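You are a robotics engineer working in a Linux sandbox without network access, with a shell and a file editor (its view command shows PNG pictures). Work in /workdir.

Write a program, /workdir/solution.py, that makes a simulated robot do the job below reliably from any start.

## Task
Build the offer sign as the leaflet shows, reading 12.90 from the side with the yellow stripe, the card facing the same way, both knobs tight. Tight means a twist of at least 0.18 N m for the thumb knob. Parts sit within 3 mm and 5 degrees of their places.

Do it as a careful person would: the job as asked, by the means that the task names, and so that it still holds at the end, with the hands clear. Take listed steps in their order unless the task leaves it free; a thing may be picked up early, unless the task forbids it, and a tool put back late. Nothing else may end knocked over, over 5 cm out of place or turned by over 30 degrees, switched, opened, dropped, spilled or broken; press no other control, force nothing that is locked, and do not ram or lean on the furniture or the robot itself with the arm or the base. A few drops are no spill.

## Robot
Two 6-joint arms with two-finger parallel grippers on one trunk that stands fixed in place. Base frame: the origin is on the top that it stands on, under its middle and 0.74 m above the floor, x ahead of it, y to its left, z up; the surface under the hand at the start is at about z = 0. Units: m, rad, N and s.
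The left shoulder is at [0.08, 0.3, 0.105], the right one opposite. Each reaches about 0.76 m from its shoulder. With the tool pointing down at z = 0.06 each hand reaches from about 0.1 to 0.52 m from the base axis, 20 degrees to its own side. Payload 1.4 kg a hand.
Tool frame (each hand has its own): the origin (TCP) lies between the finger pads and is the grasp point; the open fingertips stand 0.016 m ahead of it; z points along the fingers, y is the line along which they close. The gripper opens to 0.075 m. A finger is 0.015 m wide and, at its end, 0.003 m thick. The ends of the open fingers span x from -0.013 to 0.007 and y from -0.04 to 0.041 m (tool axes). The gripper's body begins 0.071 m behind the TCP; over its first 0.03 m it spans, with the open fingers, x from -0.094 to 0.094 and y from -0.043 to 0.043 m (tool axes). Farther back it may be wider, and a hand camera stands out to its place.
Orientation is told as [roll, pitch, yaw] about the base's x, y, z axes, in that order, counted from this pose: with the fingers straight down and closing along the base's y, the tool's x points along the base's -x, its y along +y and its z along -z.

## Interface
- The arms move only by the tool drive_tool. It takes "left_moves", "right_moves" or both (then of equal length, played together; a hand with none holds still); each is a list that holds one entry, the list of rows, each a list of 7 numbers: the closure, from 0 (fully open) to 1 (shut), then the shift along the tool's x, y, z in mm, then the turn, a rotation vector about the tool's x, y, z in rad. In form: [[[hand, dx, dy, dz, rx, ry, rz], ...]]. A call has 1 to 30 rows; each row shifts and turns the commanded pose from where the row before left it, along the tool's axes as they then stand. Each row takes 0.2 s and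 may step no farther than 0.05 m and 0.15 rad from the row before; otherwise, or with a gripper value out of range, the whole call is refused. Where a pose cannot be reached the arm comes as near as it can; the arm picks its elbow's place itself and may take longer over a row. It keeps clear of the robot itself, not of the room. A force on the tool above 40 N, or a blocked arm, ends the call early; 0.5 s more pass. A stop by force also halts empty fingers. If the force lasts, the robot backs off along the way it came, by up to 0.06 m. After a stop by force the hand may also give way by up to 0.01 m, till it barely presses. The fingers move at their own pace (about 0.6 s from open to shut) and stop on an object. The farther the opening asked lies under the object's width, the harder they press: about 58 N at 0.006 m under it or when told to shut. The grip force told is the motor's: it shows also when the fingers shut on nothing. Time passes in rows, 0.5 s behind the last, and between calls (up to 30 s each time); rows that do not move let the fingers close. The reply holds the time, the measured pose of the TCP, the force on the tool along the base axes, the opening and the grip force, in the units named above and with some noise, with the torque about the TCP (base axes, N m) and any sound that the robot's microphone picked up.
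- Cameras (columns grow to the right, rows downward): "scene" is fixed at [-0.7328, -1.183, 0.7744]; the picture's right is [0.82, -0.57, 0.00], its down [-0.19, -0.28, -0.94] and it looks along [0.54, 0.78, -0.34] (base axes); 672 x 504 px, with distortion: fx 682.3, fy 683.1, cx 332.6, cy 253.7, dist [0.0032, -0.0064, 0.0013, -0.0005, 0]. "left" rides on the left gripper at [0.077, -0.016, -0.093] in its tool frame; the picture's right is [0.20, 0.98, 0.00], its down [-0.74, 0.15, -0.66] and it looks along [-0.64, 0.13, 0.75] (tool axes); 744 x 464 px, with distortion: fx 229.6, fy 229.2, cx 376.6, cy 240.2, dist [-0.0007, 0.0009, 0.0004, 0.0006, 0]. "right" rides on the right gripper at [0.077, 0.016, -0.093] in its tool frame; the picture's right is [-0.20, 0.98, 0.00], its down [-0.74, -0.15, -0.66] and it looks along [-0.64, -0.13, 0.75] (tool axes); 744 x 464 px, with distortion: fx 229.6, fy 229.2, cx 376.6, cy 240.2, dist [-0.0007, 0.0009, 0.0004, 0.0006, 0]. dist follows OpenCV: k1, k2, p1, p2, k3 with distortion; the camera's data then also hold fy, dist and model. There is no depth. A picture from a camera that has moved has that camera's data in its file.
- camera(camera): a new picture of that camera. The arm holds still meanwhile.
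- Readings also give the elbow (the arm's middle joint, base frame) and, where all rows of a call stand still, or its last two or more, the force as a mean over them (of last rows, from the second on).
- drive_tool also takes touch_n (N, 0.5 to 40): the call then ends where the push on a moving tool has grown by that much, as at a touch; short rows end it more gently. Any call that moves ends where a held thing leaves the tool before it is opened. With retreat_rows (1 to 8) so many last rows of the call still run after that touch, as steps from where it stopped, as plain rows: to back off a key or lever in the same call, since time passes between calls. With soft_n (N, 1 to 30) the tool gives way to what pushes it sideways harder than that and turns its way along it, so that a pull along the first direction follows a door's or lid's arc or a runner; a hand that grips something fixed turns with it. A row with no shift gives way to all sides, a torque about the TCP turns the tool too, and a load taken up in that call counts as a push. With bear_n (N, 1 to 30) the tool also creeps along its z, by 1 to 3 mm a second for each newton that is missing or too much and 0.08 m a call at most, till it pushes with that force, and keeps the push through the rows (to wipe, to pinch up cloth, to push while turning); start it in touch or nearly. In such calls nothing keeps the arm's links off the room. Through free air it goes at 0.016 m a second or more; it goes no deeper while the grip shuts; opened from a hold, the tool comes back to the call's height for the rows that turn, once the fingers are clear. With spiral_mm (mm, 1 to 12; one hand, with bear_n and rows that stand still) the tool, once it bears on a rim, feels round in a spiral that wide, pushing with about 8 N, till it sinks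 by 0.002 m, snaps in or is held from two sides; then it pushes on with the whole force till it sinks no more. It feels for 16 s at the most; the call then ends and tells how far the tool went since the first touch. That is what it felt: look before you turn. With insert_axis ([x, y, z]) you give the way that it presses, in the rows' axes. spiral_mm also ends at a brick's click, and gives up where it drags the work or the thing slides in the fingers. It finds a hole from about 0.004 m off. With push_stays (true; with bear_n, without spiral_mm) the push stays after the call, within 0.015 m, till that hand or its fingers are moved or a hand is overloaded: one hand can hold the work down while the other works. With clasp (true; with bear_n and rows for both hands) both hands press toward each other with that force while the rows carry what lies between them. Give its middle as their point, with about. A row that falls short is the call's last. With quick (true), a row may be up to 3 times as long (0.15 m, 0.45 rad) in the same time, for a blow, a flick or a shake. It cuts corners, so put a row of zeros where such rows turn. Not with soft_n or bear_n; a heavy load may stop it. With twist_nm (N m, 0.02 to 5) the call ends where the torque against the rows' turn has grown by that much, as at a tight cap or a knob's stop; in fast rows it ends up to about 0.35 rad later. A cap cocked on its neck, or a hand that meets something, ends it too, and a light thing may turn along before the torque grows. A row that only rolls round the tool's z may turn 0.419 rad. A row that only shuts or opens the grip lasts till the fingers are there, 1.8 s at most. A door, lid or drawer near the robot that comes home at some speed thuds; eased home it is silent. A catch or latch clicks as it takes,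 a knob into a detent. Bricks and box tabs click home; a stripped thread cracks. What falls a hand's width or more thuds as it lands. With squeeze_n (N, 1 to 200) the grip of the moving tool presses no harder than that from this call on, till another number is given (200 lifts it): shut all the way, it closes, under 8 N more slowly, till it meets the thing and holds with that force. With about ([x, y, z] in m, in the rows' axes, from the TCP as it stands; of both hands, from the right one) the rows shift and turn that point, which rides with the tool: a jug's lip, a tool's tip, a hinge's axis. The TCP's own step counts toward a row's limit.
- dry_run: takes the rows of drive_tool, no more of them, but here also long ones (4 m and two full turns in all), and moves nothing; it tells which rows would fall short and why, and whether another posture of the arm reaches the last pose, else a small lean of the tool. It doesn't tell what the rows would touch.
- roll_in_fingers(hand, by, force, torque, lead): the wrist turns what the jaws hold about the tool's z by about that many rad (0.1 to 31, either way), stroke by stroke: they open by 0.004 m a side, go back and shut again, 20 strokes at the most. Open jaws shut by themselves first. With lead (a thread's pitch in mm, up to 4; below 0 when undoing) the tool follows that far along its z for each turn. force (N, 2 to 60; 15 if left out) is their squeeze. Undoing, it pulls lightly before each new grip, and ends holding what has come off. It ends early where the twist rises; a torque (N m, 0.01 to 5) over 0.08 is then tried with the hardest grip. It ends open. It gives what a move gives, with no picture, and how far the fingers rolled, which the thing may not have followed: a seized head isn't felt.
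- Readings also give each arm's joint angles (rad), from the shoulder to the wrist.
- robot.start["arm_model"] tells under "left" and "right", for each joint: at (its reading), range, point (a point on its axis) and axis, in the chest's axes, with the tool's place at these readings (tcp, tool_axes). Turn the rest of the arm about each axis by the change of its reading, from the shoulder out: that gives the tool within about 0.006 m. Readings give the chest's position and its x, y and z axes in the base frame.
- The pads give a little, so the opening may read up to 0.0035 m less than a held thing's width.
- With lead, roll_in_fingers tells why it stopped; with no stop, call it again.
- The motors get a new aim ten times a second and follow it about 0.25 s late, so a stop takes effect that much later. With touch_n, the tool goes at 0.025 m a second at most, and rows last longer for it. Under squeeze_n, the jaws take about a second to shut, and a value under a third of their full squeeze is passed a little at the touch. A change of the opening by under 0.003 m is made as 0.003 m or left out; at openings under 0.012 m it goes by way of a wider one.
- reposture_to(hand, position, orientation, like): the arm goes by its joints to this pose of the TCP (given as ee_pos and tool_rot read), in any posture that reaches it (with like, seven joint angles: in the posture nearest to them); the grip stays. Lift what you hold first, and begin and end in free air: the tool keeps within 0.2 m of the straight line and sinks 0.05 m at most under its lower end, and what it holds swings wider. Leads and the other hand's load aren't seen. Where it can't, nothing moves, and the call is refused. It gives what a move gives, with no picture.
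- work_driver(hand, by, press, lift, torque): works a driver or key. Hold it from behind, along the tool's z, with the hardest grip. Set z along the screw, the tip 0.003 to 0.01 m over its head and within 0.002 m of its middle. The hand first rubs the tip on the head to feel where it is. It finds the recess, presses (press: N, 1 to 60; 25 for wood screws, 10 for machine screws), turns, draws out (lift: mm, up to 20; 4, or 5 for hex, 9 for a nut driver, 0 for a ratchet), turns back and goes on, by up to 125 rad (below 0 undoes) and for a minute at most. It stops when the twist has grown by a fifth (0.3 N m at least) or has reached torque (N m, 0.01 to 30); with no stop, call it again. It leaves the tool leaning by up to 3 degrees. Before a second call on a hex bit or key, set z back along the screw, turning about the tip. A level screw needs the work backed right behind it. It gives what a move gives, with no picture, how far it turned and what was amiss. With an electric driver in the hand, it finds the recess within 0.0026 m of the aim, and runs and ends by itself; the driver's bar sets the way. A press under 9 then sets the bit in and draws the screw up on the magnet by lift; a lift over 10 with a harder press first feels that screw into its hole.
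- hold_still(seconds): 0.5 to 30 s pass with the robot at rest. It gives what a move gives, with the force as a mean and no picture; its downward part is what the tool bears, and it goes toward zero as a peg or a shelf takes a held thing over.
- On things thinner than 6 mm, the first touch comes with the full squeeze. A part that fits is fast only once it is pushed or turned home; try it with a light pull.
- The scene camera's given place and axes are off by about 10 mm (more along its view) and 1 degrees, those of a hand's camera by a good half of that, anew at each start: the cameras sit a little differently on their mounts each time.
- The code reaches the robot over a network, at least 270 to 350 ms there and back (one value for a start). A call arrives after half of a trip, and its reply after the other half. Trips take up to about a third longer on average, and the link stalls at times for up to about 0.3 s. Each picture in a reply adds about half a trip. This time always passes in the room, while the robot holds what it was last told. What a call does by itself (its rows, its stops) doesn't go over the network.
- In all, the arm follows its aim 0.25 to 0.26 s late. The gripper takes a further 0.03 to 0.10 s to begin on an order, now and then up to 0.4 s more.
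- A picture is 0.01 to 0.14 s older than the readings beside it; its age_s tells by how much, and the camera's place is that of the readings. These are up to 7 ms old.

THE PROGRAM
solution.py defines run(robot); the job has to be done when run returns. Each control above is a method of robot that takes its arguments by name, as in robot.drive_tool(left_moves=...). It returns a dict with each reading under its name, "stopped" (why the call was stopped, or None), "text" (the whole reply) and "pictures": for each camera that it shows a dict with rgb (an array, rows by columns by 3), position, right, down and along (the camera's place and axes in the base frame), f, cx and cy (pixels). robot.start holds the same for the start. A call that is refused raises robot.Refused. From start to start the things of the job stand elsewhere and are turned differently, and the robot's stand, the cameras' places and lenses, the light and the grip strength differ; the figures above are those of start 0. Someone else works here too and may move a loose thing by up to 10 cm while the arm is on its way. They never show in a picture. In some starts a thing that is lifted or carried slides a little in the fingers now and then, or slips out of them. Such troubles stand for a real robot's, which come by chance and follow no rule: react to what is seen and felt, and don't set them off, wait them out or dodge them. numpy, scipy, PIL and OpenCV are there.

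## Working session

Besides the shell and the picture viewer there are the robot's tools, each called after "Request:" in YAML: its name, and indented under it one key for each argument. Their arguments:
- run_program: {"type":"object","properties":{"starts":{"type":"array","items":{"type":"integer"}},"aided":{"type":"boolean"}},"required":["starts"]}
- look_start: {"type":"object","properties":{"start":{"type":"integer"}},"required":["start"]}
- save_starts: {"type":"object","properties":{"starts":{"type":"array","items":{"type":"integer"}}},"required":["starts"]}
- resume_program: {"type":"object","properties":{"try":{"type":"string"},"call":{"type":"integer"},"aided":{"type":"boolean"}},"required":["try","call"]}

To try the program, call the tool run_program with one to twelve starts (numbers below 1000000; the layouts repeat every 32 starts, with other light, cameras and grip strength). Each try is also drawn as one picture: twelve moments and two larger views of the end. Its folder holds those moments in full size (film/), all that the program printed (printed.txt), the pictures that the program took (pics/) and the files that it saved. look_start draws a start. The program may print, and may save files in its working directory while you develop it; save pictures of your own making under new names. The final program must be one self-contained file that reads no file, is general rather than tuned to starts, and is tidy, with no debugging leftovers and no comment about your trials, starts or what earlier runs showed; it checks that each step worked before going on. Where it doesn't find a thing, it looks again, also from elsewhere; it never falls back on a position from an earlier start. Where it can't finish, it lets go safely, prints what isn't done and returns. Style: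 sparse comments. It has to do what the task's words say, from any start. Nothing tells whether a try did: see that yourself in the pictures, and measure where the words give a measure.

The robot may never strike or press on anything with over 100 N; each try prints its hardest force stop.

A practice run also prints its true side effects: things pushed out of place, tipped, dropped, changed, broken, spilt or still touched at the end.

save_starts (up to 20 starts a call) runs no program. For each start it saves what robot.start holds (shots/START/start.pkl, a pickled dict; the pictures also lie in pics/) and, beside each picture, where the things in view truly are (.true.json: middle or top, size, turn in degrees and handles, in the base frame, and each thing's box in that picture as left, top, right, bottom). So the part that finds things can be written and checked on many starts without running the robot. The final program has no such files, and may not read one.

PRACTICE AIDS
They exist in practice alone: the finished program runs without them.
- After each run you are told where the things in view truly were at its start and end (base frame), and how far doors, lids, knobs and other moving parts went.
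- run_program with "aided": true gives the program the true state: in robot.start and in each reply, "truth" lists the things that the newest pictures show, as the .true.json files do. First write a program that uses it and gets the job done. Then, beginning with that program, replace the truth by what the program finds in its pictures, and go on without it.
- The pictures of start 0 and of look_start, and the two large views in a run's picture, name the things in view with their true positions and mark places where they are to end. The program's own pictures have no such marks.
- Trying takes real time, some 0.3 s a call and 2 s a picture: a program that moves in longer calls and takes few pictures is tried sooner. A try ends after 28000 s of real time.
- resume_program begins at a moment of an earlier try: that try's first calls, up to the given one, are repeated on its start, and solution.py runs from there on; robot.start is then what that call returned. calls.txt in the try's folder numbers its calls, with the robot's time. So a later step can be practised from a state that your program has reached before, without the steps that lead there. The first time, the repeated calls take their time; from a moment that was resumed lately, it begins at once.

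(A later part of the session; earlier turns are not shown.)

View /workdir/view/a.png

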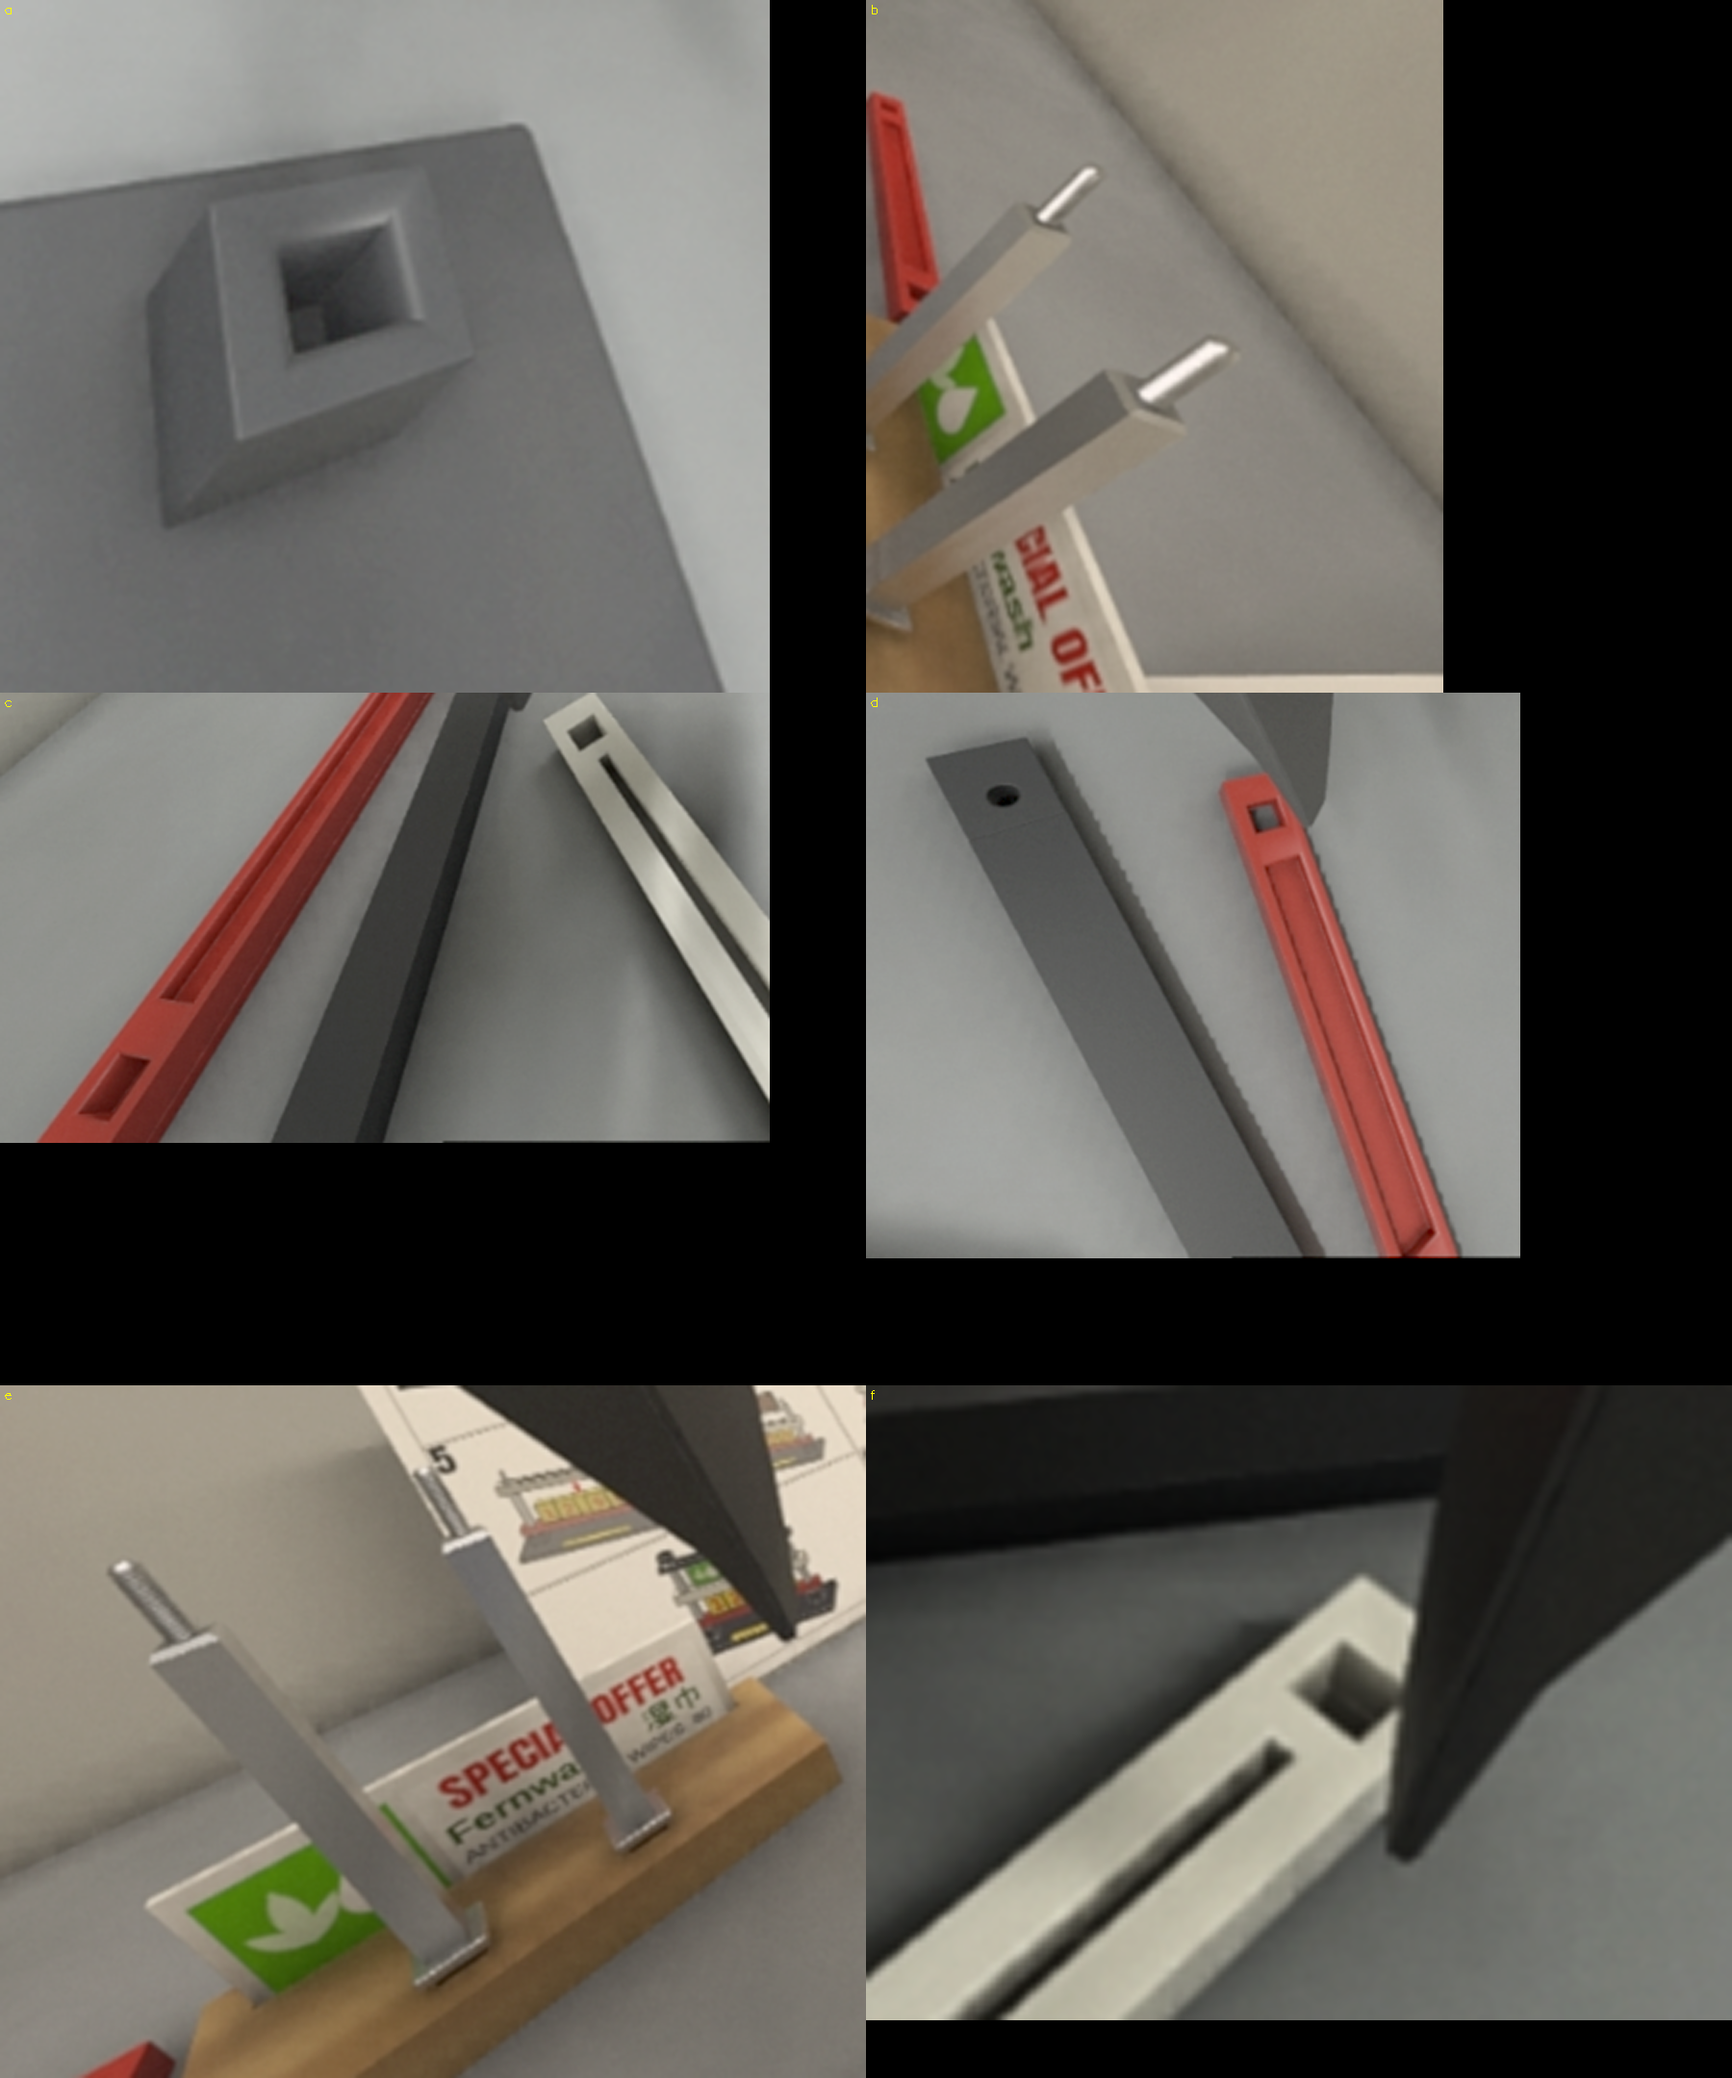

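```bash
cd /workdir; cat > tools/fit0.py <<'E'
import sys;sys.path.insert(0,'/workdir/tools');sys.path.insert(0,'/workdir/src')
from a_geom import *
import pickle
from scipy.spatial import ConvexHull
from lib0 import ik,fk,pose,CAMP,CAMR
np.set_printoptions(precision=4,suppress=True,linewidth=170)
class Shape:
    def __init__(s): s.e=[];s.solids=[]
    def edge(s,a,b,n1,n2,sil=0): s.e.append(np.r_[a,b,n1,n2,sil]);return s
    def box(s,x,y,z,foot=True,lid=True,edges=True):
        lo=np.array([x[0],y[0],z[0]]);hi=np.array([x[1],y[1],z[1]]);I=np.eye(3)
        s.solids.append(np.vstack([np.c_[I,hi],np.c_[-I,-lo]]))
        if not edges: return s
        for k in range(3):
            i,j=(k+1)%3,(k+2)%3
            for a in(0,1):
                for b in(0,1):
                    A=lo.copy();A[i]=(lo,hi)[a][i];A[j]=(lo,hi)[b][j];B=A.copy();B[k]=hi[k]
                    if k<2 and ((not foot and A[2]==lo[2]) or (not lid and A[2]==hi[2])): continue
                    s.edge(A,B,I[i]*(2*a-1),I[j]*(2*b-1))
        return s
    def loop(s,P,n):
        for a,b in zip(P,np.roll(P,-1,0)): s.edge(a,b,n,n)
        return s
    def rect(s,x,y,z): return s.loop(np.array([[x[0],y[0],z],[x[1],y[0],z],[x[1],y[1],z],[x[0],y[1],z]]),EZ)
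    def circle(s,x,r,z,n=12): a=np.arange(n)*2*np.pi/n;return s.loop(np.c_[x+r*np.cos(a),r*np.sin(a),z+0*a],EZ)
    def rod(s,r,z,n=24,rim=True,foot=False):
        a=np.arange(n+1)*2*np.pi/n;U=np.c_[np.cos(a),np.sin(a),0*a];N=unit(U[:-1]+U[1:])
        for k in range(n):
            s.edge(U[k]*r+EZ*z[0],U[k]*r+EZ*z[1],N[k],N[k-1],1)
            if rim: s.edge(U[k]*r+EZ*z[1],U[k+1]*r+EZ*z[1],N[k],EZ)
            if foot: s.edge(U[k]*r+EZ*z[0],U[k+1]*r+EZ*z[0],N[k],-EZ)
        s.solids.append(np.vstack([np.c_[N,np.full(n,r*np.cos(np.pi/n))],[0,0,1,z[1]],[0,0,-1,-z[0]]]));return s
    def done(s): s.E=np.array(s.e);return s
pm=lambda w:(-w/2,w/2)
D0=dict(bl=.26,bw=.096,bh=.012,sx=.1,sy=0.0,sw=.028,sh=.036,so=.016,stl=.11,stw=.02,sty=-.033,
 rl=.236,rw=.024,th=.014,thx=.1,tho=.014,tgl=.16,tgw=.016,ch=.02,chx=.1,cho=.014,cgl=.172,cgw=.005,ph=.012,phx=.1,pho=.007,
 hl=.2,hw=.08,hh=.024,pw=.014,pz=.144,pr=.003,pt=.17,cw=.02,c0=.018,c1=.021,kl=.17,kw=.004,kh=.062,g0=-.08,g1=-.03,gz0=.006,gz1=.056,kr=.014,k0=.007,k1=.02,tt=.014,tz=.05,tw=0.0)
TW={'one':.031,'two':.035,'point':.017,'nine':.036,'zero':.037,'three':.034,'six':.036}
def shapes(D):
    d=type('D',(),D);S={}
    s=Shape().box(pm(d.bl),pm(d.bw),(0,d.bh),foot=False).rect(pm(d.stl),np.array(pm(d.stw))+d.sty,d.bh)
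    for k in(-1,1):
        s.box(np.array(pm(d.sw))+k*d.sx,np.array(pm(d.sw))+d.sy,(d.bh,d.sh),foot=False).rect(np.array(pm(d.so))+k*d.sx,np.array(pm(d.so))+d.sy,d.sh)
    S['sign base']=s
    for n,h,hx,ho,gl,gw in(('tile rail',d.th,d.thx,d.tho,d.tgl,d.tgw),('card rail',d.ch,d.chx,d.cho,d.cgl,d.cgw)):
        s=Shape().box(pm(d.rl),pm(d.rw),(0,h)).rect(pm(gl),pm(gw),h)
        for k in(-1,1): s.rect(np.array(pm(ho))+k*hx,pm(ho),h)
        S[n]=s
    S['top rail']=Shape().box(pm(d.rl),pm(d.rw),(0,d.ph),foot=False).circle(d.phx,d.pho/2,d.ph).circle(-d.phx,d.pho/2,d.ph)
    S['post holder']=Shape().box(pm(d.hl),pm(d.hw),(0,d.hh))
    S['sign post']=Shape().box(pm(d.pw),pm(d.pw),(d.c1,d.pz),foot=False).box(pm(d.cw),pm(d.cw),(d.c0,d.c1),foot=False).rod(d.pr,(d.pz,d.pt))
    S['offer card']=Shape().box(pm(d.kl),pm(d.kw),(0,d.kh),foot=False).loop(np.array([[d.g0,-d.kw/2,d.gz0],[d.g1,-d.kw/2,d.gz0],[d.g1,-d.kw/2,d.gz1],[d.g0,-d.kw/2,d.gz1]]),-EY)
    S['thumb knob']=Shape().rod(d.kr,(d.k0,d.k1),foot=True)
    for n,w in TW.items(): S[('figure %s tile'%n) if n!='point' else 'decimal point tile']=Shape().box(pm(w+d.tw),pm(d.tt),(0,d.tz))
    return {k:v.done() for k,v in S.items()}
K=np.array([229.6,229.2]);C0=np.array([376.6,240.2]);DIST=[-0.0007,0.0009,0.0004,0.0006]
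def pix(Y):
    x=Y[...,:2]/Y[...,2:];r2=(x*x).sum(-1,keepdims=True);a,b=x[...,:1],x[...,1:];k1,k2,p1,p2=DIST
    x=x*(1+k1*r2+k2*r2*r2)+np.concatenate([2*p1*a*b+p2*(r2+2*a*a),p1*(r2+2*b*b)+2*p2*a*b],-1)
    return x*K+C0
def blocked(o,P,planes):
    N,d=planes[:,:3],planes[:,3]-0.0004
    den=(P-o)@N.T;num=d-N@o
    t=num/np.where(np.abs(den)<1e-12,1e-12,den)
    return np.where(den<0,t,0).max(1)<np.where(den>=0,t,1).min(1).clip(None,1)
def samples(Tc,things,S,mask,step=4.0):
    out=[]
    for k,(n,T) in enumerate(things):
        E=S[n].E;o=apply(inv(T),Tc[:3,3]);A,B=E[:,:3],E[:,3:6];v=unit(o-(A+B)/2)
        f1,f2=(v*E[:,6:9]).sum(1),(v*E[:,9:12]).sum(1)
        vis=np.where(E[:,12]>0,(f1>0)!=(f2>0),np.maximum(f1,f2)>0.12)
        M=inv(Tc)@T;Ya,Yb=apply(M,A),apply(M,B)
        ln=np.linalg.norm(Ya[:,:2]/np.maximum(Ya[:,2:],.03)-Yb[:,:2]/np.maximum(Yb[:,2:],.03),axis=1)*229
        cnt=np.where(vis,np.clip(np.round(ln/step),0,40),0).astype(int)
        ei=np.repeat(np.arange(len(E)),cnt)
        if not len(ei): continue
        t=(np.arange(len(ei))-np.repeat(np.cumsum(cnt)-cnt,cnt)+0.5)/cnt[ei]
        P=A[ei]+(B-A)[ei]*t[:,None];Y=apply(M,P);g=Y[:,2]>0.03
        ei,t,P,Y=ei[g],t[g],P[g],Y[g]
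        u=pix(Y);tg=unit(pix(Y+1e-3*unit((B-A)[ei])@M[:3,:3].T)-u)
        g=(u[:,0]>5)&(u[:,0]<738)&(u[:,1]>5)&(u[:,1]<458)&(np.abs(Y[:,:2]/Y[:,2:]).max(1)<2)
        g[g]&=~mask[u[g,1].astype(int),u[g,0].astype(int)]
        W=apply(T,P)
        for n2,T2 in things:
            Ti=inv(T2)
            for pl in S[n2].solids:
                if g.any(): g[g]&=~blocked(apply(Ti,Tc[:3,3]),apply(Ti,W[g]),pl)
        out.append(np.c_[np.full(g.sum(),k),ei[g],t[g],W[g],u[g],-tg[g,1],tg[g,0]])
    return np.vstack(out)
def profiles(img,u,n,r):
    s=np.arange(-r-1,r+1.01,0.5);tg=np.c_[n[:,1],-n[:,0]];acc=0
    for a in(-1,0,1):
        m=(u[:,None]+n[:,None]*s[None,:,None]+a*tg[:,None]).astype(np.float32)
        acc=acc+cv2.remap(img,m[...,0],m[...,1],cv2.INTER_LINEAR,borderMode=cv2.BORDER_REPLICATE)
    acc/=3
    g=np.linalg.norm(acc[:,4:]-acc[:,:-4],axis=2)
    return s[2:-2],g,acc[:,2:-2].mean(2)
def match(img,u,n,r,sig):
    s,g,I=profiles(img,u,n,r)
    pk=np.zeros_like(g,bool);pk[:,1:-1]=(g[:,1:-1]>=g[:,:-2])&(g[:,1:-1]>g[:,2:])
    st=g/np.sqrt(I+15)
    sc=np.where(pk&(st>0.9),np.minimum(st,5)*np.exp(-0.5*(s/sig)**2),0);k=sc.argmax(1).clip(1,len(s)-2);i=np.arange(len(k))
    a,b,c=g[i,k-1],g[i,k],g[i,k+1]
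    return s[k]+0.25*(a-c)/np.minimum(a-2*b+c,-1e-6),np.where(sc[i,k]>0,np.minimum(st[i,k]/4,1),0)
def jac(Tc,W,n):
    Y=apply(inv(Tc),W);a=np.c_[n*K/Y[:,2:],-(n*K*Y[:,:2]).sum(1)/Y[:,2]**2]@Tc[:3,:3].T
    return a
def refine(img,Tc,things,S,mask,radii=(8,6,4,3,2,2)):
    for r in radii:
        X=samples(Tc,things,S,mask);W,u,n=X[:,3:6],X[:,6:8],X[:,8:10]
        d,w0=match(img,u,n,r,r*0.7);a=jac(Tc,W,n);J=-np.c_[a,np.cross(W-Tc[:3,3],a)];x=np.zeros(6)
        for it in range(6):
            e=d-J@x;w=w0/(1+(e/(0.2*r+0.1))**2)**2
            H=J.T@(J*w[:,None]);x=np.linalg.solve(H+np.diag([1/.01**2]*3+[1/.03**2]*3),J.T@(w*d))
        Tc=nudged(Tc,x)
    return Tc,X,d-J@x,w0,H,d
def coarse(img,Tc,things,S,mask,rad=0.11):
    X=samples(Tc,things,S,mask,6);W,n=X[:,3:6],X[:,8:10]
    b=cv2.GaussianBlur(img,(0,0),1.5);gx,gy=cv2.Sobel(b,-1,1,0),cv2.Sobel(b,-1,0,1);I=np.sqrt(b.mean(2)+15)
    G=[]
    for k in range(8):
        a=k*np.pi/8;p=np.linalg.norm(gx*np.cos(a)+gy*np.sin(a),axis=2);q=np.linalg.norm(-gx*np.sin(a)+gy*np.cos(a),axis=2)
        g=np.clip((p-q)/I/10,0,1);g[mask]=0.1;G.append(cv2.GaussianBlur(g,(0,0),1.5))
    G=np.array(G);o=np.round(np.arctan2(n[:,1],n[:,0])/(np.pi/8)).astype(int)%8
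    v=np.arange(-rad,rad+1e-6,0.0125);rv=np.array(list(itertools.product(v,v,v)));Rs=Rotation.from_rotvec(rv).as_matrix()
    Y=np.einsum('mj,rjk->rmk',apply(inv(Tc),W),Rs);u=np.round(Y[...,:2]/Y[...,2:]*K+C0).astype(int)
    sc=G[o[None],u[...,1].clip(0,463),u[...,0].clip(0,743)].mean(1)
    return Tc@frame(R=Rs[sc.argmax()])
def draw(rgb,X,e=None,w=None,k=2):
    im=cv2.resize(np.ascontiguousarray(rgb[...,::-1]),None,fx=k,fy=k,interpolation=cv2.INTER_CUBIC)
    for i,u in enumerate(X[:,6:8]):
        c=(255,0,255) if e is None else (255,0,0) if w[i]==0 else (0,255,0) if abs(e[i])<0.6 else (0,0,255)
        cv2.circle(im,tuple(np.round((u+0.5)*k-0.5).astype(int)),1,c,-1)
    return im
def hmask(ims):
    m=np.percentile(np.array([i.mean(2) for i in ims]),85,axis=0)<85;m[:185]=0
    return cv2.dilate(m.astype(np.uint8),np.ones((7,7)))>0
def world(L):
    th={}
    for k,a,r in L:
        for t in r.get('truth',[]): th[(t['name'],round(t['centre'][0],2),round(t['centre'][1],2))]=t
    return [(t['name'],upright(*t['centre'][:2],np.radians(t['yaw']),t['foot_top_z'][0])) for t in th.values()]
def campose(p): return frame(p['position'],Rotation.from_matrix(np.array([p['right'],p['down'],p['along']]).T).as_matrix())
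E
cat > /tmp/t.py <<'E'
import sys;sys.path.insert(0,'tools')
from fit0 import *
from mont import mont
L=pickle.load(open('runs/005_start1/log.pkl','rb'))
S=shapes(D0);th=[t for t in world(L) if t[0] in S];print([(n,T[:3,3],round(np.degrees(yaw_of(T)))) for n,T in th if 'holder' in n or 'base' in n])
P=[(a,r['pictures'][a]) for k,a,r in L if k=='cam'][6:]
masks={h:hmask([p['rgb'] for a,p in P if a==h]) for h in SIDE}
out=[];res=[]
for i,(h,p) in enumerate(P):
    img=p['rgb'].astype(np.float32);T0=campose(p)
    T=coarse(img,T0,th,S,masks[h]);T,X,e,w,H,d=refine(img,T,th,S,masks[h])
    res.append(T)
    if i%4==0: print(i,h,(between(T0,T)*[1e3,1e3,1e3,57.3,57.3,57.3]).round(1),len(e),((abs(e)<0.6)&(w>0)).mean().round(2))
    if i in(2,9,50,69): out.append(draw(p['rgb'],X,e,w))
pickle.dump(res,open('/tmp/res.pkl','wb'))
mont(out,'view/a.png',2,0.62)
E
time python3 /tmp/t.py
```

```text
[('sign base', array([ 0.25, -0.05,  0.  ]), -90), ('post holder', array([ 0.447, -0.067,  0.   ]), -87)]
0 left [-1.  10.6 -5.6  2.1  1.2  0.6] 666 0.68
4 left [ 6.1 -2.1  2.2  1.4  1.7  0.3] 929 0.63
8 left [ 3.3 -1.8 -1.2  1.5  0.9  0.7] 1127 0.67
12 left [-1.   0.8 -3.3  1.6  1.   0.6] 1093 0.67
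16 left [-3.7  3.5 -4.   1.7  1.6  0.4] 820 0.61
20 left [ 4.4  4.7 -7.   3.2  1.2 -0.6] 667 0.39
24 left [ 1.5 -3.1  1.5  2.4  1.5  1.4] 1211 0.44
28 left [-4.5  2.4 -1.8  0.9  1.7  0.5] 610 0.66
32 left [-2.7 -3.2  2.  -1.   1.7 -0.2] 628 0.59
36 left [ 0.5 -5.2  5.6 -0.6  2.   0.2] 660 0.59
40 left [ 2.9 -3.6  0.4  0.8 -0.6  0.9] 1104 0.31
44 right [ 6.4  0.6  0.7 -3.5 -0.7  0.5] 832 0.57
48 right [ 8.  -1.7 -6.  -3.5 -0.3  0.2] 911 0.55
52 right [ 1.8 -2.3 -6.7 -3.1  1.3  0.9] 854 0.54
56 right [ 1.2 -9.2 -4.2 -3.2 -1.7  1.3] 1310 0.35
60 right [ 8.3 -1.2 -7.3 -2.7  0.   0.3] 854 0.65
64 right [ 6.7 -1.8 -3.3 -2.7  1.1  0.4] 1305 0.51
68 right [ 0.   5.1  2.5 -3.2  0.4  0.4] 849 0.46
72 right [ -0.8  -0.1 -11.8  -2.9   1.1   1.1] 802 0.58
76 right [10.1  4.5 -3.9  2.5 -0.8  0.5] 665 0.56
real	0m58.794s
user	0m50.313s
sys	0m7.644s
```

View /workdir/view/a.png

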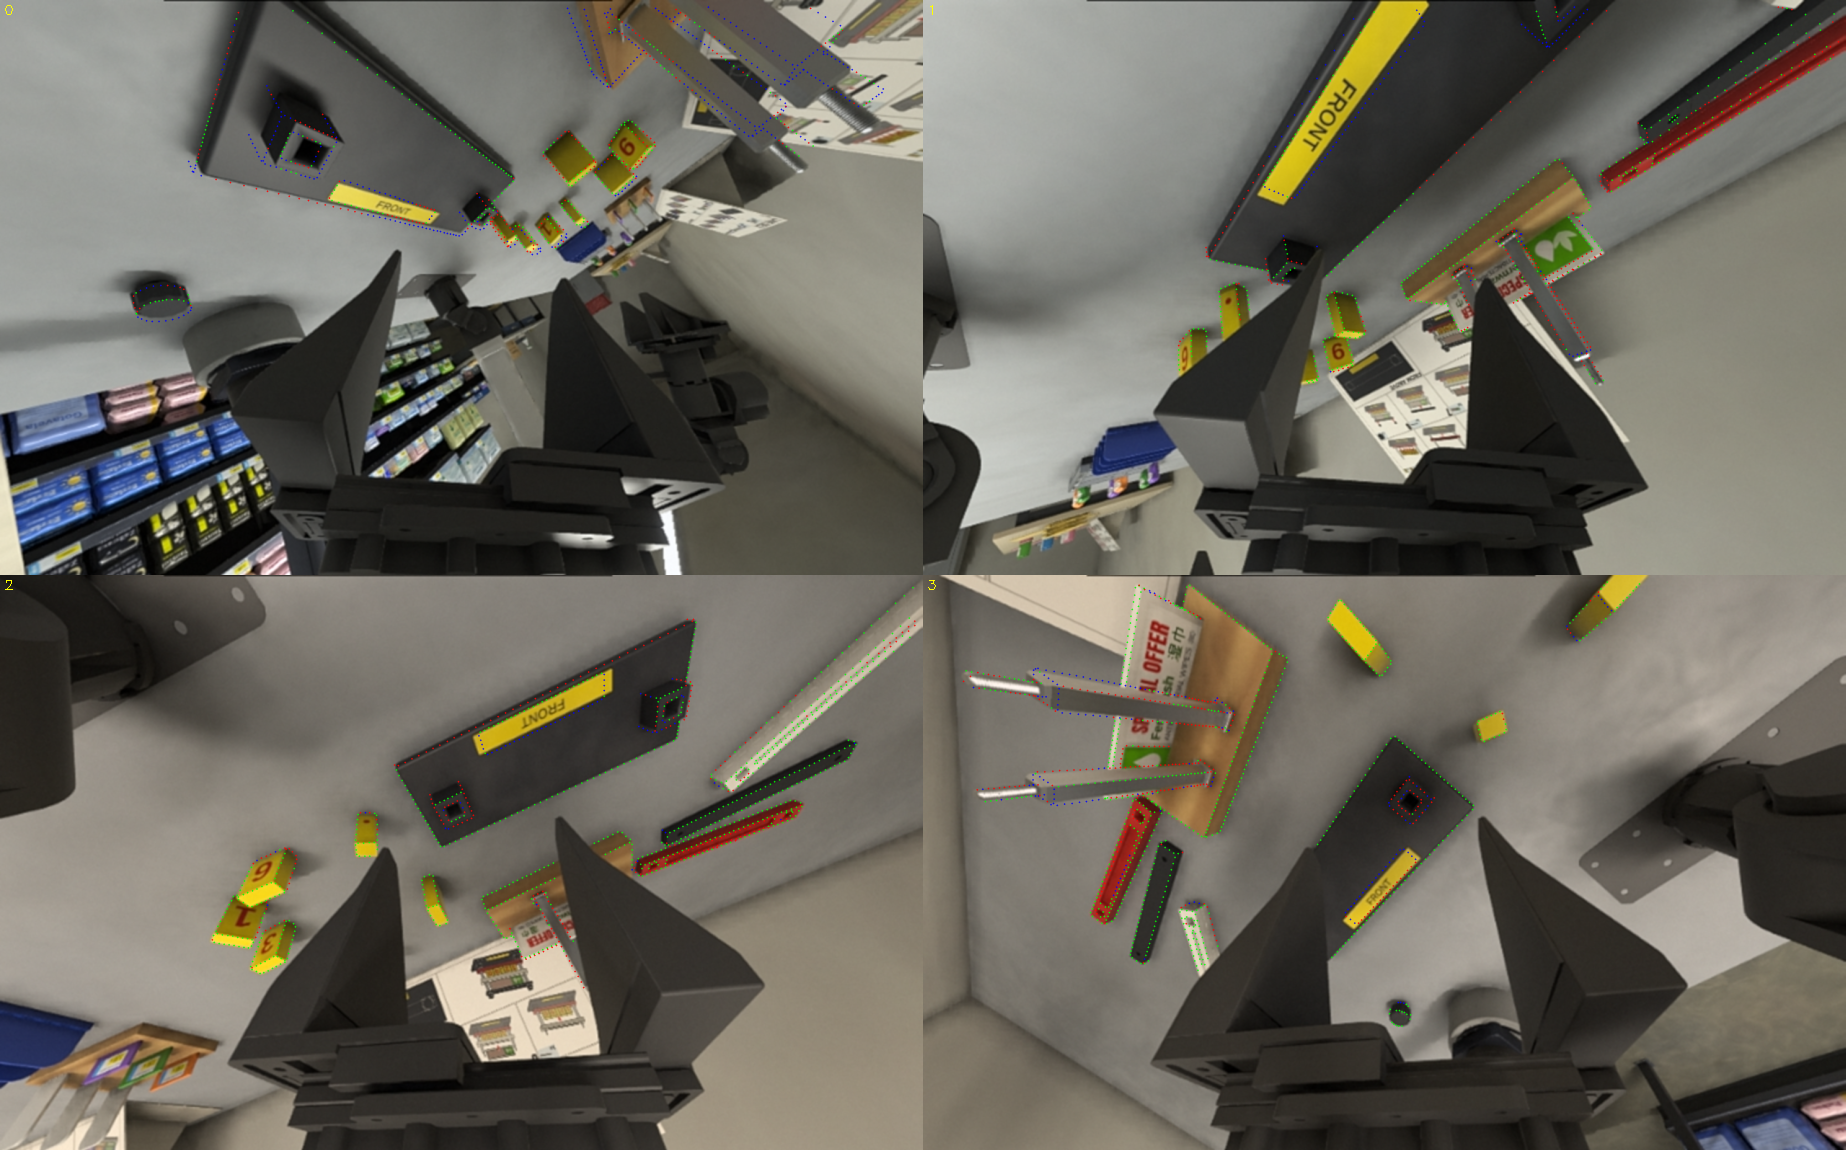

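```bash
cd /workdir; cat >> tools/fit0.py <<'E'
from scipy.optimize import least_squares
MASS=[(1,1.5,.5),(2,1.0,.5),(3,.45,0),(4,.35,0),(5,.75,0)]
def chain(h,q):
    s=SIDE[h];A=rot_z(q[0]);P=[np.array([.06,.3*s,.105])];P.append(P[0]+A@[.02,0,0]);P.append(P[1]+A@rot_y(q[1])@[0,0,.264])
    P.append(P[2]+A@rot_y(q[1]+q[2]-np.pi/2)@[.245,0,.06]);B=A@rot_y(q[1]+q[2]+q[3]-np.pi);P.append(P[3]+B@[0,0,-.074]);P.append(P[4])
    C=B@rot_x(q[4]);R=C@rot_z(q[5])@DOWN
    return np.array(P),np.array([EZ,A[:,1],A[:,1],A[:,1],B[:,0],C[:,2]]),frame(P[5]+R@[.044,0,.1663],R)
def torque(h,q):
    P,A,T=chain(h,q)
    ms=[(1,1.47,(P[1]+P[2])/2),(2,.98,(P[2]+P[3])/2),(3,.47,(P[3]+P[4])/2),(4,.35,P[4]),(5,.6,apply(T,[-.04,0,-.095]))]
    return np.array([sum(m*np.cross(c-P[j],-9.81*EZ)@A[j] for k,m,c in ms if k>=j) for j in range(6)])
def readq(h,p):
    Tt=campose(p)@inv(frame(CAMP[h],CAMR[h]));return ik(h,Tt[:3,3],Tt[:3,:3])
def bundle(P,Ts,th,D,masks,free,radii=(3,2,2,2)):
    th=list(th);th0=list(th);D=dict(D);nD=len(free);nT=len(th)*6
    for r in radii:
        S=shapes(D);dS=[shapes({**D,k:D[k]+1e-4}) for k in free]
        N=nD+nT;H=np.zeros((N,N));g=np.zeros(N);back=[];Hs=[];ql=[]
        for i,(h,p) in enumerate(P):
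            img=p['rgb'].astype(np.float32)
            Ts[i],X,e,w0,_,_=refine(img,Ts[i],th,S,masks[h],(r,))
            X=samples(Ts[i],th,S,masks[h]);W,u,n=X[:,3:6],X[:,6:8],X[:,8:10];d,w0=match(img,u,n,r,r*.7)
            w=w0/(1+(d/(0.25*r+.1))**2)**2;a=jac(Ts[i],W,n);Jc=-np.c_[a,np.cross(W-Ts[i][:3,3],a)];J=np.zeros((len(d),N));ql.append(((abs(d)<.6)&(w0>0)).mean())
            for k,(nm,T) in enumerate(th):
                m=X[:,0]==k
                if not m.any(): continue
                J[m,nD+6*k:nD+6*k+6]=np.c_[a[m],np.cross(W[m]-T[:3,3],a[m])]
                ei=X[m,1].astype(int);t=X[m,2:3]
                for f in range(nD):
                    dE=(dS[f][nm].E-S[nm].E)[ei]/1e-4
                    J[m,f]=(((dE[:,:3]*(1-t)+dE[:,3:6]*t)@T[:3,:3].T)*a[m]).sum(1)
            Hc=Jc.T@(Jc*w[:,None])+np.diag([1/.02**2]*3+[1/.05**2]*3);B=Jc.T@(J*w[:,None]);Hi=np.linalg.inv(Hc);gc=Jc.T@(w*d)
            H+=J.T@(J*w[:,None])-B.T@Hi@B;g+=J.T@(w*d)-B.T@Hi@gc;back.append((Hi,B,gc));Hs.append(Hc)
        pr=np.r_[np.full(nD,1/.003**2)];x0=np.zeros(nD)
        for (nm,T),(_,T0) in zip(th,th0):
            pr=np.r_[pr,1/np.array([.00015,.00015,.00001,1e-4,1e-4,.003] if nm not in('sign post','offer card') else [.001,.001,.00001,.01,.01,.01])**2*(100 if nm=='sign base' else 1)];x0=np.r_[x0,between(T,T0)]
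        x=np.linalg.solve(H+np.diag(pr),g+pr*x0)
        for f,k in enumerate(free): D[k]+=x[f]
        th=[(nm,nudged(T,x[nD+6*k:nD+6*k+6])) for k,(nm,T) in enumerate(th)]
        for i,(Hi,B,gc) in enumerate(back): Ts[i]=nudged(Ts[i],Hi@(gc-B@x))
    return Ts,th,D,Hs,np.array(ql)
def model(h,q,x):
    tau=torque(h,q)
    return chain(h,q+x[:6]+x[12:18]*tau+x[18:24]*np.tanh(tau/0.03))[2]@frame(x[6:9],exp_rot(x[9:12]))@frame(CAMP[h],CAMR[h])
def fitkin(h,Q,Ts,sig=None):
    sig=np.r_[[.03]*6,[.006]*3,[.01]*3,[.01]*6,[.01]*6] if sig is None else sig
    f=lambda x:np.r_[np.concatenate([between(model(h,q,x),T)/[.001,.001,.001,.004,.004,.004] for q,T in zip(Q,Ts)]),x/sig]
    return least_squares(f,np.zeros(24),loss='cauchy',x_scale=sig).x
E
cat > /tmp/t.py <<'E'
import sys;sys.path.insert(0,'tools')
from fit0 import *
L=pickle.load(open('runs/005_start1/log.pkl','rb'))
D=dict(D0,stl=.12,stw=.018,sty=-.034,pw=.012,sw=.026);S=shapes(D);th=[t for t in world(L) if t[0] in S]
P=[(a,r['pictures'][a]) for k,a,r in L if k=='cam'][6:]
masks={h:hmask([p['rgb'] for a,p in P if a==h]) for h in SIDE}
Ts=pickle.load(open('/tmp/res.pkl','rb'));Q=[readq(h,p) for h,p in P]
free=[k for k in D0 if k not in('rl','tz','bl','kh','hl')]
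for it in range(2):
    for h in SIDE:
        I=[i for i in range(len(P)) if P[i][0]==h];x=fitkin(h,[Q[i] for i in I],[Ts[i] for i in I])
        print(h,(x*1000).round(1))
        for i in I: Ts[i]=refine(P[i][1]['rgb'].astype(np.float32),model(h,Q[i],x),th,S,masks[h],(5,4,3))[0]
    Ts,th,D,Hs,ql=bundle(P,Ts,th,D,masks,free,(4,3,2,2));S=shapes(D)
print({k:round(v*1000,1) for k,v in D.items()});print(ql.round(2))
pickle.dump((Ts,th,D,Hs,Q,ql),open('/tmp/res2.pkl','wb'))
E
time python3 /tmp/t.py | sed 's/np.float64//g'
```

```text
left [ 10.   10.9 -36.   28.4  -0.8  -3.7  -0.4  -4.2   2.1   3.    0.2   0.8   0.    0.8   5.2   1.2   2.5   0.1   0.    1.1  -1.7   1.7  -0.1   7. ]
right [  1.7  28.2 -22.   24.  -17.2  21.7  -4.3  -3.5   4.2   9.5  -4.7  -1.3  -0.   -1.6   3.1   0.5   2.    0.2   0.    0.7  -1.6   0.3  -0.5  11.8]
left [ 11.3  11.1 -11.   24.9  -2.8  -4.7  -1.   -4.1   2.4   1.9  -0.1   0.9   0.    0.5   0.7   6.1  -7.    0.1  -0.    1.1  -1.1   1.3   0.9  10.1]
right [  3.1  26.6 -19.   15.2 -19.7  23.   -4.8  -3.9   2.3   7.1  -3.3  -1.3  -0.    0.1   3.5   0.1  10.8  -0.    0.    1.1  -1.5   1.4  -1.1  -1.5]
{'bl': 260.0, 'bw': (95.3), 'bh': (12.3), 'sx': (100.3), 'sy': (0.1), 'sw': (25.8), 'sh': (35.1), 'so': (13.1), 'stl': (120.0), 'stw': (16.6), 'sty': (-34.3), 'rl': 236.0, 'rw': (24.1), 'th': (13.1), 'thx': (100.1), 'tho': (12.6), 'tgl': (160.2), 'tgw': (15.1), 'ch': (19.1), 'chx': (99.9), 'cho': (12.6), 'cgl': (171.2), 'cgw': (4.5), 'ph': (11.3), 'phx': (100.2), 'pho': (7.4), 'hl': 200.0, 'hw': (79.9), 'hh': (23.5), 'pw': (12.0), 'pz': (145.6), 'pr': (2.7), 'pt': (169.4), 'cw': (20.1), 'c0': (18.0), 'c1': (19.0), 'kl': (170.1), 'kw': (4.4), 'kh': 62.0, 'g0': (-80.0), 'g1': (-30.3), 'gz0': (5.6), 'gz1': (54.5), 'kr': (14.2), 'k0': (5.7), 'k1': (18.1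), 'tt': (13.8), 'tz': 50.0, 'tw': (-0.4)}
[0.27 0.83 0.32 0.83 0.83 0.8  0.73 0.84 0.86 0.78 0.86 0.87 0.85 0.8  0.78 0.86 0.8  0.82 0.79 0.38 0.36 0.79 0.79 0.75 0.78 0.83 0.81 0.8  0.74 0.76 0.74 0.41 0.49
 0.75 0.38 0.44 0.2  0.48 0.26 0.26 0.15 0.24 0.3  0.21 0.41 0.83 0.86 0.82 0.43 0.77 0.85 0.78 0.85 0.82 0.82 0.47 0.82 0.53 0.8  0.73 0.81 0.84 0.79 0.77 0.84 0.82
 0.71 0.86 0.49 0.42 0.85 0.33 0.8  0.76 0.5  0.83 0.2  0.21 0.19]
real	1m4.661s
user	1m30.263s
sys	0m0.360s
```

```bash
cd /workdir; cat > /tmp/t.py <<'E'
import sys;sys.path.insert(0,'tools')
from fit0 import *
L=pickle.load(open('runs/005_start1/log.pkl','rb'))
P=[(a,r['pictures'][a]) for k,a,r in L if k=='cam'][6:]
masks={h:hmask([p['rgb'] for a,p in P if a==h]) for h in SIDE}
Ts,th,D,Hs,Q,ql=pickle.load(open('/tmp/res2.pkl','rb'));S=shapes(D)
X={}
for h in SIDE:
    I=[i for i in range(len(P)) if P[i][0]==h and ql[i]>.65];X[h]=fitkin(h,[Q[i] for i in I],[Ts[i] for i in I])
for i,(h,p) in enumerate(P):
    if ql[i]<.65:
        img=p['rgb'].astype(np.float32)
        T=coarse(img,model(h,Q[i],X[h]),th,S,masks[h],0.1);Ts[i]=refine(img,T,th,S,masks[h],(10,8,6,6,4,4,3,2))[0]
free=[k for k in D0 if k not in('rl','tz','bl','kh','hl')]
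Ts,th,D,Hs,ql=bundle(P,Ts,th,D,masks,free,(3,2,2))
pickle.dump((Ts,th,D,Hs,Q,ql),open('/tmp/res3.pkl','wb'))
print({k:round(float(v)*1000,1) for k,v in D.items()})
C=[(a[0],ik(a[0],a[1],a[2])) for k,a,r in L if k=='move'][-len(P)-1:]
C=[];last=None
for k,a,r in L:
    if k=='move': last=ik(a[0],a[1],a[2])
    if k=='cam': C.append(last)
C=C[6:]
for h in SIDE:
    I=[i for i in range(len(P)) if P[i][0]==h and ql[i]>.65];x=fitkin(h,[Q[i] for i in I],[Ts[i] for i in I]);print(h,(x*1000).round(1))
    for i in I[:24]+I[-8:]:
        Tt=Ts[i]@inv(frame(x[6:9],exp_rot(x[9:12]))@frame(CAMP[h],CAMR[h]));q=ik(h,Tt[:3,3],Tt[:3,:3])
        print(i,' '.join('%4d'%v for v in (q-Q[i])*1000),'| lag',' '.join('%3d'%v for v in (C[i]-Q[i])*1000),'| tau',' '.join('%5.2f'%v for v in torque(h,Q[i])[1:]))
print(np.where(ql<.65))
E
time python3 /tmp/t.py
```

```text
{'bl': 260.0, 'bw': 95.2, 'bh': 12.4, 'sx': 100.2, 'sy': 0.1, 'sw': 25.7, 'sh': 35.2, 'so': 13.0, 'stl': 119.8, 'stw': 16.6, 'sty': -34.3, 'rl': 236.0, 'rw': 24.1, 'th': 13.1, 'thx': 100.1, 'tho': 12.7, 'tgl': 160.2, 'tgw': 15.0, 'ch': 19.2, 'chx': 100.0, 'cho': 12.8, 'cgl': 171.1, 'cgw': 4.6, 'ph': 11.3, 'phx': 100.2, 'pho': 7.5, 'hl': 200.0, 'hw': 80.0, 'hh': 23.6, 'pw': 12.0, 'pz': 145.7, 'pr': 2.7, 'pt': 169.8, 'cw': 20.0, 'c0': 18.0, 'c1': 18.9, 'kl': 170.0, 'kw': 4.5, 'kh': 62.0, 'g0': -79.9, 'g1': -30.3, 'gz0': 5.6, 'gz1': 54.6, 'kr': 14.1, 'k0': 5.8, 'k1': 18.0, 'tt': 13.9, 'tz': 50.0, 'tw': -0.4}
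left [ 13.6  10.1 -39.6  22.7  -3.5  -5.7  -0.9  -4.7   2.2   2.7   0.1   1.    0.    0.8   6.4   1.9  -3.4   0.2  -0.    1.   -1.6   4.9  -0.4   7.6]
0   22   12   -3   33    0  -10 | lag  -5 -21  11   7 -12  -8 | tau  5.57  4.82  0.23  0.13  0.01
1   16   13   -4   32   -5  -17 | lag   2 -10  13 -15  -3  19 | tau  0.35  5.56  0.85  0.12 -0.01
2   27   10    1   36  -10  -16 | lag  -6  13 -20 -16 -13 -20 | tau  3.23  5.48  0.76  0.15  0.01
3   11   20  -19   37   -1  -11 | lag  10  17 -23  15   7  11 | tau  4.09  5.15  0.44  0.18 -0.01
4   21   22  -16   38   -8  -16 | lag -12 -15  20 -20  19  21 | tau  2.34  5.51  0.82  0.12 -0.02
5   16   12   -6   26   -6   -6 | lag  -5   9  17 -19  12 -17 | tau  3.07  5.45  0.72  0.03 -0.00
6    8   16  -22   37    3    0 | lag   2  20 -24  15 -19 -14 | tau  6.82  4.79  0.16  0.27 -0.00
7   18   16  -11   35   -6  -13 | lag -10 -19  17 -17  12  18 | tau  4.79  5.35  0.66  0.01 -0.01
8   15   15  -12   27    2   -1 | lag  -2   9  -9   5  15 -14 | tau  5.57  4.74  0.06 -0.08  0.00
9   12   11    1   26    0   -1 | lag  -2  13 -12 -16  19 -15 | tau  8.43  5.03  0.30 -0.18  0.01
10   11   15  -10   29    6    0 | lag  -3 -21  -6  11 -11 -11 | tau  7.54  4.76  0.21 -0.04  0.00
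11   11   24  -25   42    0  -11 | lag   4 -24  23 -23  -9  17 | tau  5.41  4.84  0.53  0.05 -0.01
12   12    8    1   22    0    0 | lag  -1  17 -16  -1  13 -22 | tau  7.30  4.88  0.33 -0.12  0.01
13   17    9    0   34   -3  -13 | lag   7  -8  13 -14 -15 -14 | tau  2.44  5.28  0.62  0.16  0.01
14   23    7    6   28   -9  -19 | lag  -4  11  16 -21  15  13 | tau  2.73  5.57  0.85  0.11  0.00
15   13   16  -13   34   -6  -15 | lag   3  13 -22  14  15  16 | tau  3.12  5.42  0.71  0.07 -0.01
16   19    3   10   20   -8   -8 | lag  -7   7  13 -18   9 -17 | tau  3.31  5.58  0.87  0.03  0.01
17   17   13   -7   30   -5  -11 | lag  -6  14 -17   9   9  14 | tau  5.07  5.39  0.67  0.00 -0.01
18   12   17   -7   24   -3   -7 | lag  -1  -9  17   7 -13  -5 | tau  0.49  5.42  0.70  0.16 -0.01
19   24    6    5   32   -9  -12 | lag  -2  15 -26  21  10 -23 | tau  3.74  5.33  0.74  0.11  0.02
20   22   15    2   36  -10  -21 | lag  13  -1  11 -24 -19   0 | tau  3.18  5.39  0.85  0.14  0.02
21   12   14   -8   37   -3  -15 | lag   6 -10 -23  18 -15  10 | tau  2.96  5.40  0.76  0.18 -0.01
22   11   13    0   21    0   -4 | lag  -2  17 -17   8  23  10 | tau  8.73  4.90  0.19 -0.22  0.01
23    5    0   11   20    0    0 | lag  -4  -8  18 -13  -3 -11 | tau  3.66  5.28  0.73 -0.07  0.01
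34    3   21  -18   28   -9   -3 | lag   6  19 -24 -18  16  14 | tau  4.85  5.40  0.86 -0.11 -0.01
36    1   24  -43   47   -1   11 | lag   1   0  21  -6 -19 -14 | tau  9.64  4.96  0.25  0.26 -0.01
37    0   48  -79   75   -5    3 | lag   6   9  -9 -13  18  15 | tau  9.69  5.01  0.30  0.25 -0.01
38   15   25  -26   28   -9   -9 | lag  -3 -19  13  -9  20  12 | tau  5.75  4.85  0.25 -0.19 -0.01
39    1   22  -32   42   -3    7 | lag   1  21 -25  -5 -16 -16 | tau  7.19  5.14  0.48  0.17 -0.01
40   21   29  -31   35   10  -11 | lag   0 -18  10  14 -16   8 | tau  5.05  4.16 -0.17  0.23 -0.01
41   22   19  -16   33    8   -6 | lag  -7 -16 -24   9  17 -13 | tau  5.21  4.44 -0.05  0.17 -0.01
42   19   18  -15   24    7   -5 | lag  -3  19 -19   8  15  13 | tau  5.94  4.37 -0.22  0.03  0.00
right [ -1.7  21.2 -37.4  23.  -18.6  25.2  -4.2  -2.8   4.7   6.5  -2.6  -1.4  -0.    0.6   6.2   3.9   0.2   0.1   0.    1.1  -1.7   0.4   0.3   1.8]
43    3   25   -6    7    0    0 | lag   1 -16  21 -11  29  20 | tau  0.92  5.09  0.36 -0.27  0.00
44   -2   16    5   25  -20   40 | lag  13  -2 -29  23 -22 -10 | tau -1.62  4.90  0.93  0.00 -0.01
45    1   29  -13   38  -25   33 | lag  -4   4 -16  13   9 -18 | tau  3.27  5.19  0.58 -0.08  0.01
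46    1   30  -20   36  -22   24 | lag   5  20 -21  13 -13  -9 | tau  5.51  4.89  0.54 -0.01  0.01
47    1   25  -12   32  -22   21 | lag -10  -7   8 -13  18  18 | tau  2.62  5.14  0.51 -0.14  0.01
48  -11   32   -7   38  -22   40 | lag  10  -4   5 -12  14  13 | tau  1.13  5.36  0.71 -0.14  0.01
49    8   22   -6   25  -18   19 | lag  -1  -4 -17  21 -21   4 | tau  1.57  5.28  0.72 -0.04 -0.00
50   -2   24  -10   24  -24   22 | lag   9  10 -18  12  13 -17 | tau  2.05  4.89  0.29 -0.08  0.01
51    7   27  -16   34  -21   12 | lag   1   6 -14 -16 -16  10 | tau  2.83  4.85  0.51  0.03 -0.01
52    3   25  -13   24  -21   20 | lag  -6 -16  12   0  13 -14 | tau  2.33  4.86  0.17 -0.01  0.00
53    2   21    0   21  -21   22 | lag   9  -6   5  -9 -17   8 | tau  0.64  5.07  0.60  0.04  0.01
54   -6   29  -16   33  -20   19 | lag  14   7 -19  13 -20   9 | tau  3.78  4.91  0.19  0.15 -0.01
55   -4   29   -1   27  -22   28 | lag  -2 -14 -18 -19 -15  20 | tau  2.56  5.06  0.47  0.19 -0.01
56   -1   28  -12   30  -24   25 | lag  -6   8 -18  13  17 -15 | tau  4.46  4.80  0.08  0.18 -0.01
57    0   29    0   26  -24   24 | lag  11 -10 -22  -8 -21  11 | tau  2.55  4.99  0.48  0.20 -0.01
58   -6   28   -7   28  -18   41 | lag  -6 -18  13 -15  11 -13 | tau  2.60  5.38  0.67  0.04  0.00
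59   -2   28    1   13  -13   31 | lag  -2  -4  17 -23  13   5 | tau -0.31  5.58  0.88 -0.09  0.01
60  -10   29  -10   35  -18   43 | lag   6  12 -33  27  25  -5 | tau  2.04  5.32  0.65 -0.22  0.01
61   -6   26   -7   22  -16   31 | lag  12 -13  12  19 -14 -18 | tau  1.91  5.28  0.58 -0.05  0.01
62   -1   24   -5   24  -22   19 | lag   5  12 -28  23 -19  11 | tau  2.26  4.94  0.27  0.12 -0.00
63    1   27  -19   30  -14   18 | lag  -7   8  10 -11  19  14 | tau  2.77  5.08  0.35 -0.12  0.01
64   -7   27  -20   31  -18   27 | lag   9  10 -20  13  -6 -18 | tau  3.58  4.98  0.27 -0.14  0.01
65   -2   19    1   19  -13   33 | lag  10  -6  22 -24 -15 -15 | tau  0.66  5.34  0.90 -0.05  0.02
66   -3   31  -15   29  -19   30 | lag -14   7   6  19  24  17 | tau  1.88  5.19  0.49 -0.19 -0.01
71   10   25   -8   29  -20   22 | lag  -2  -7 -23 -19   7  11 | tau  2.14  5.36  0.81  0.09 -0.01
72   14   20   -9   20  -27   11 | lag  -2   9 -20  15  13 -22 | tau  2.99  4.76  0.27 -0.03  0.00
73    7   31   -5   14  -14   19 | lag  -5  -8  19 -22 -19  12 | tau  0.34  5.47  0.78  0.16 -0.02
74   17   18   -3   15   -9   -8 | lag -10   6 -21  20  22  16 | tau  0.48  5.23  0.67 -0.07 -0.01
75   -6   37  -25   25  -17   19 | lag   3   5 -14  10 -15 -11 | tau  2.57  4.64 -0.08  0.00  0.00
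76   17   17    7   14   24   -6 | lag -10 -11   7  -4  27  12 | tau  2.12  4.74  0.04 -0.31  0.01
77    0   18   -3   23   21    4 | lag  11  -6 -30  -9 -17 -16 | tau  2.13  5.11  0.41 -0.19  0.01
78    6   24   -5   16    0    1 | lag  14  -8  16 -19 -15  10 | tau  0.44  5.35  0.68 -0.08 -0.00
(array([35]),)
real	0m56.456s
user	1m4.513s
sys	0m1.663s
```

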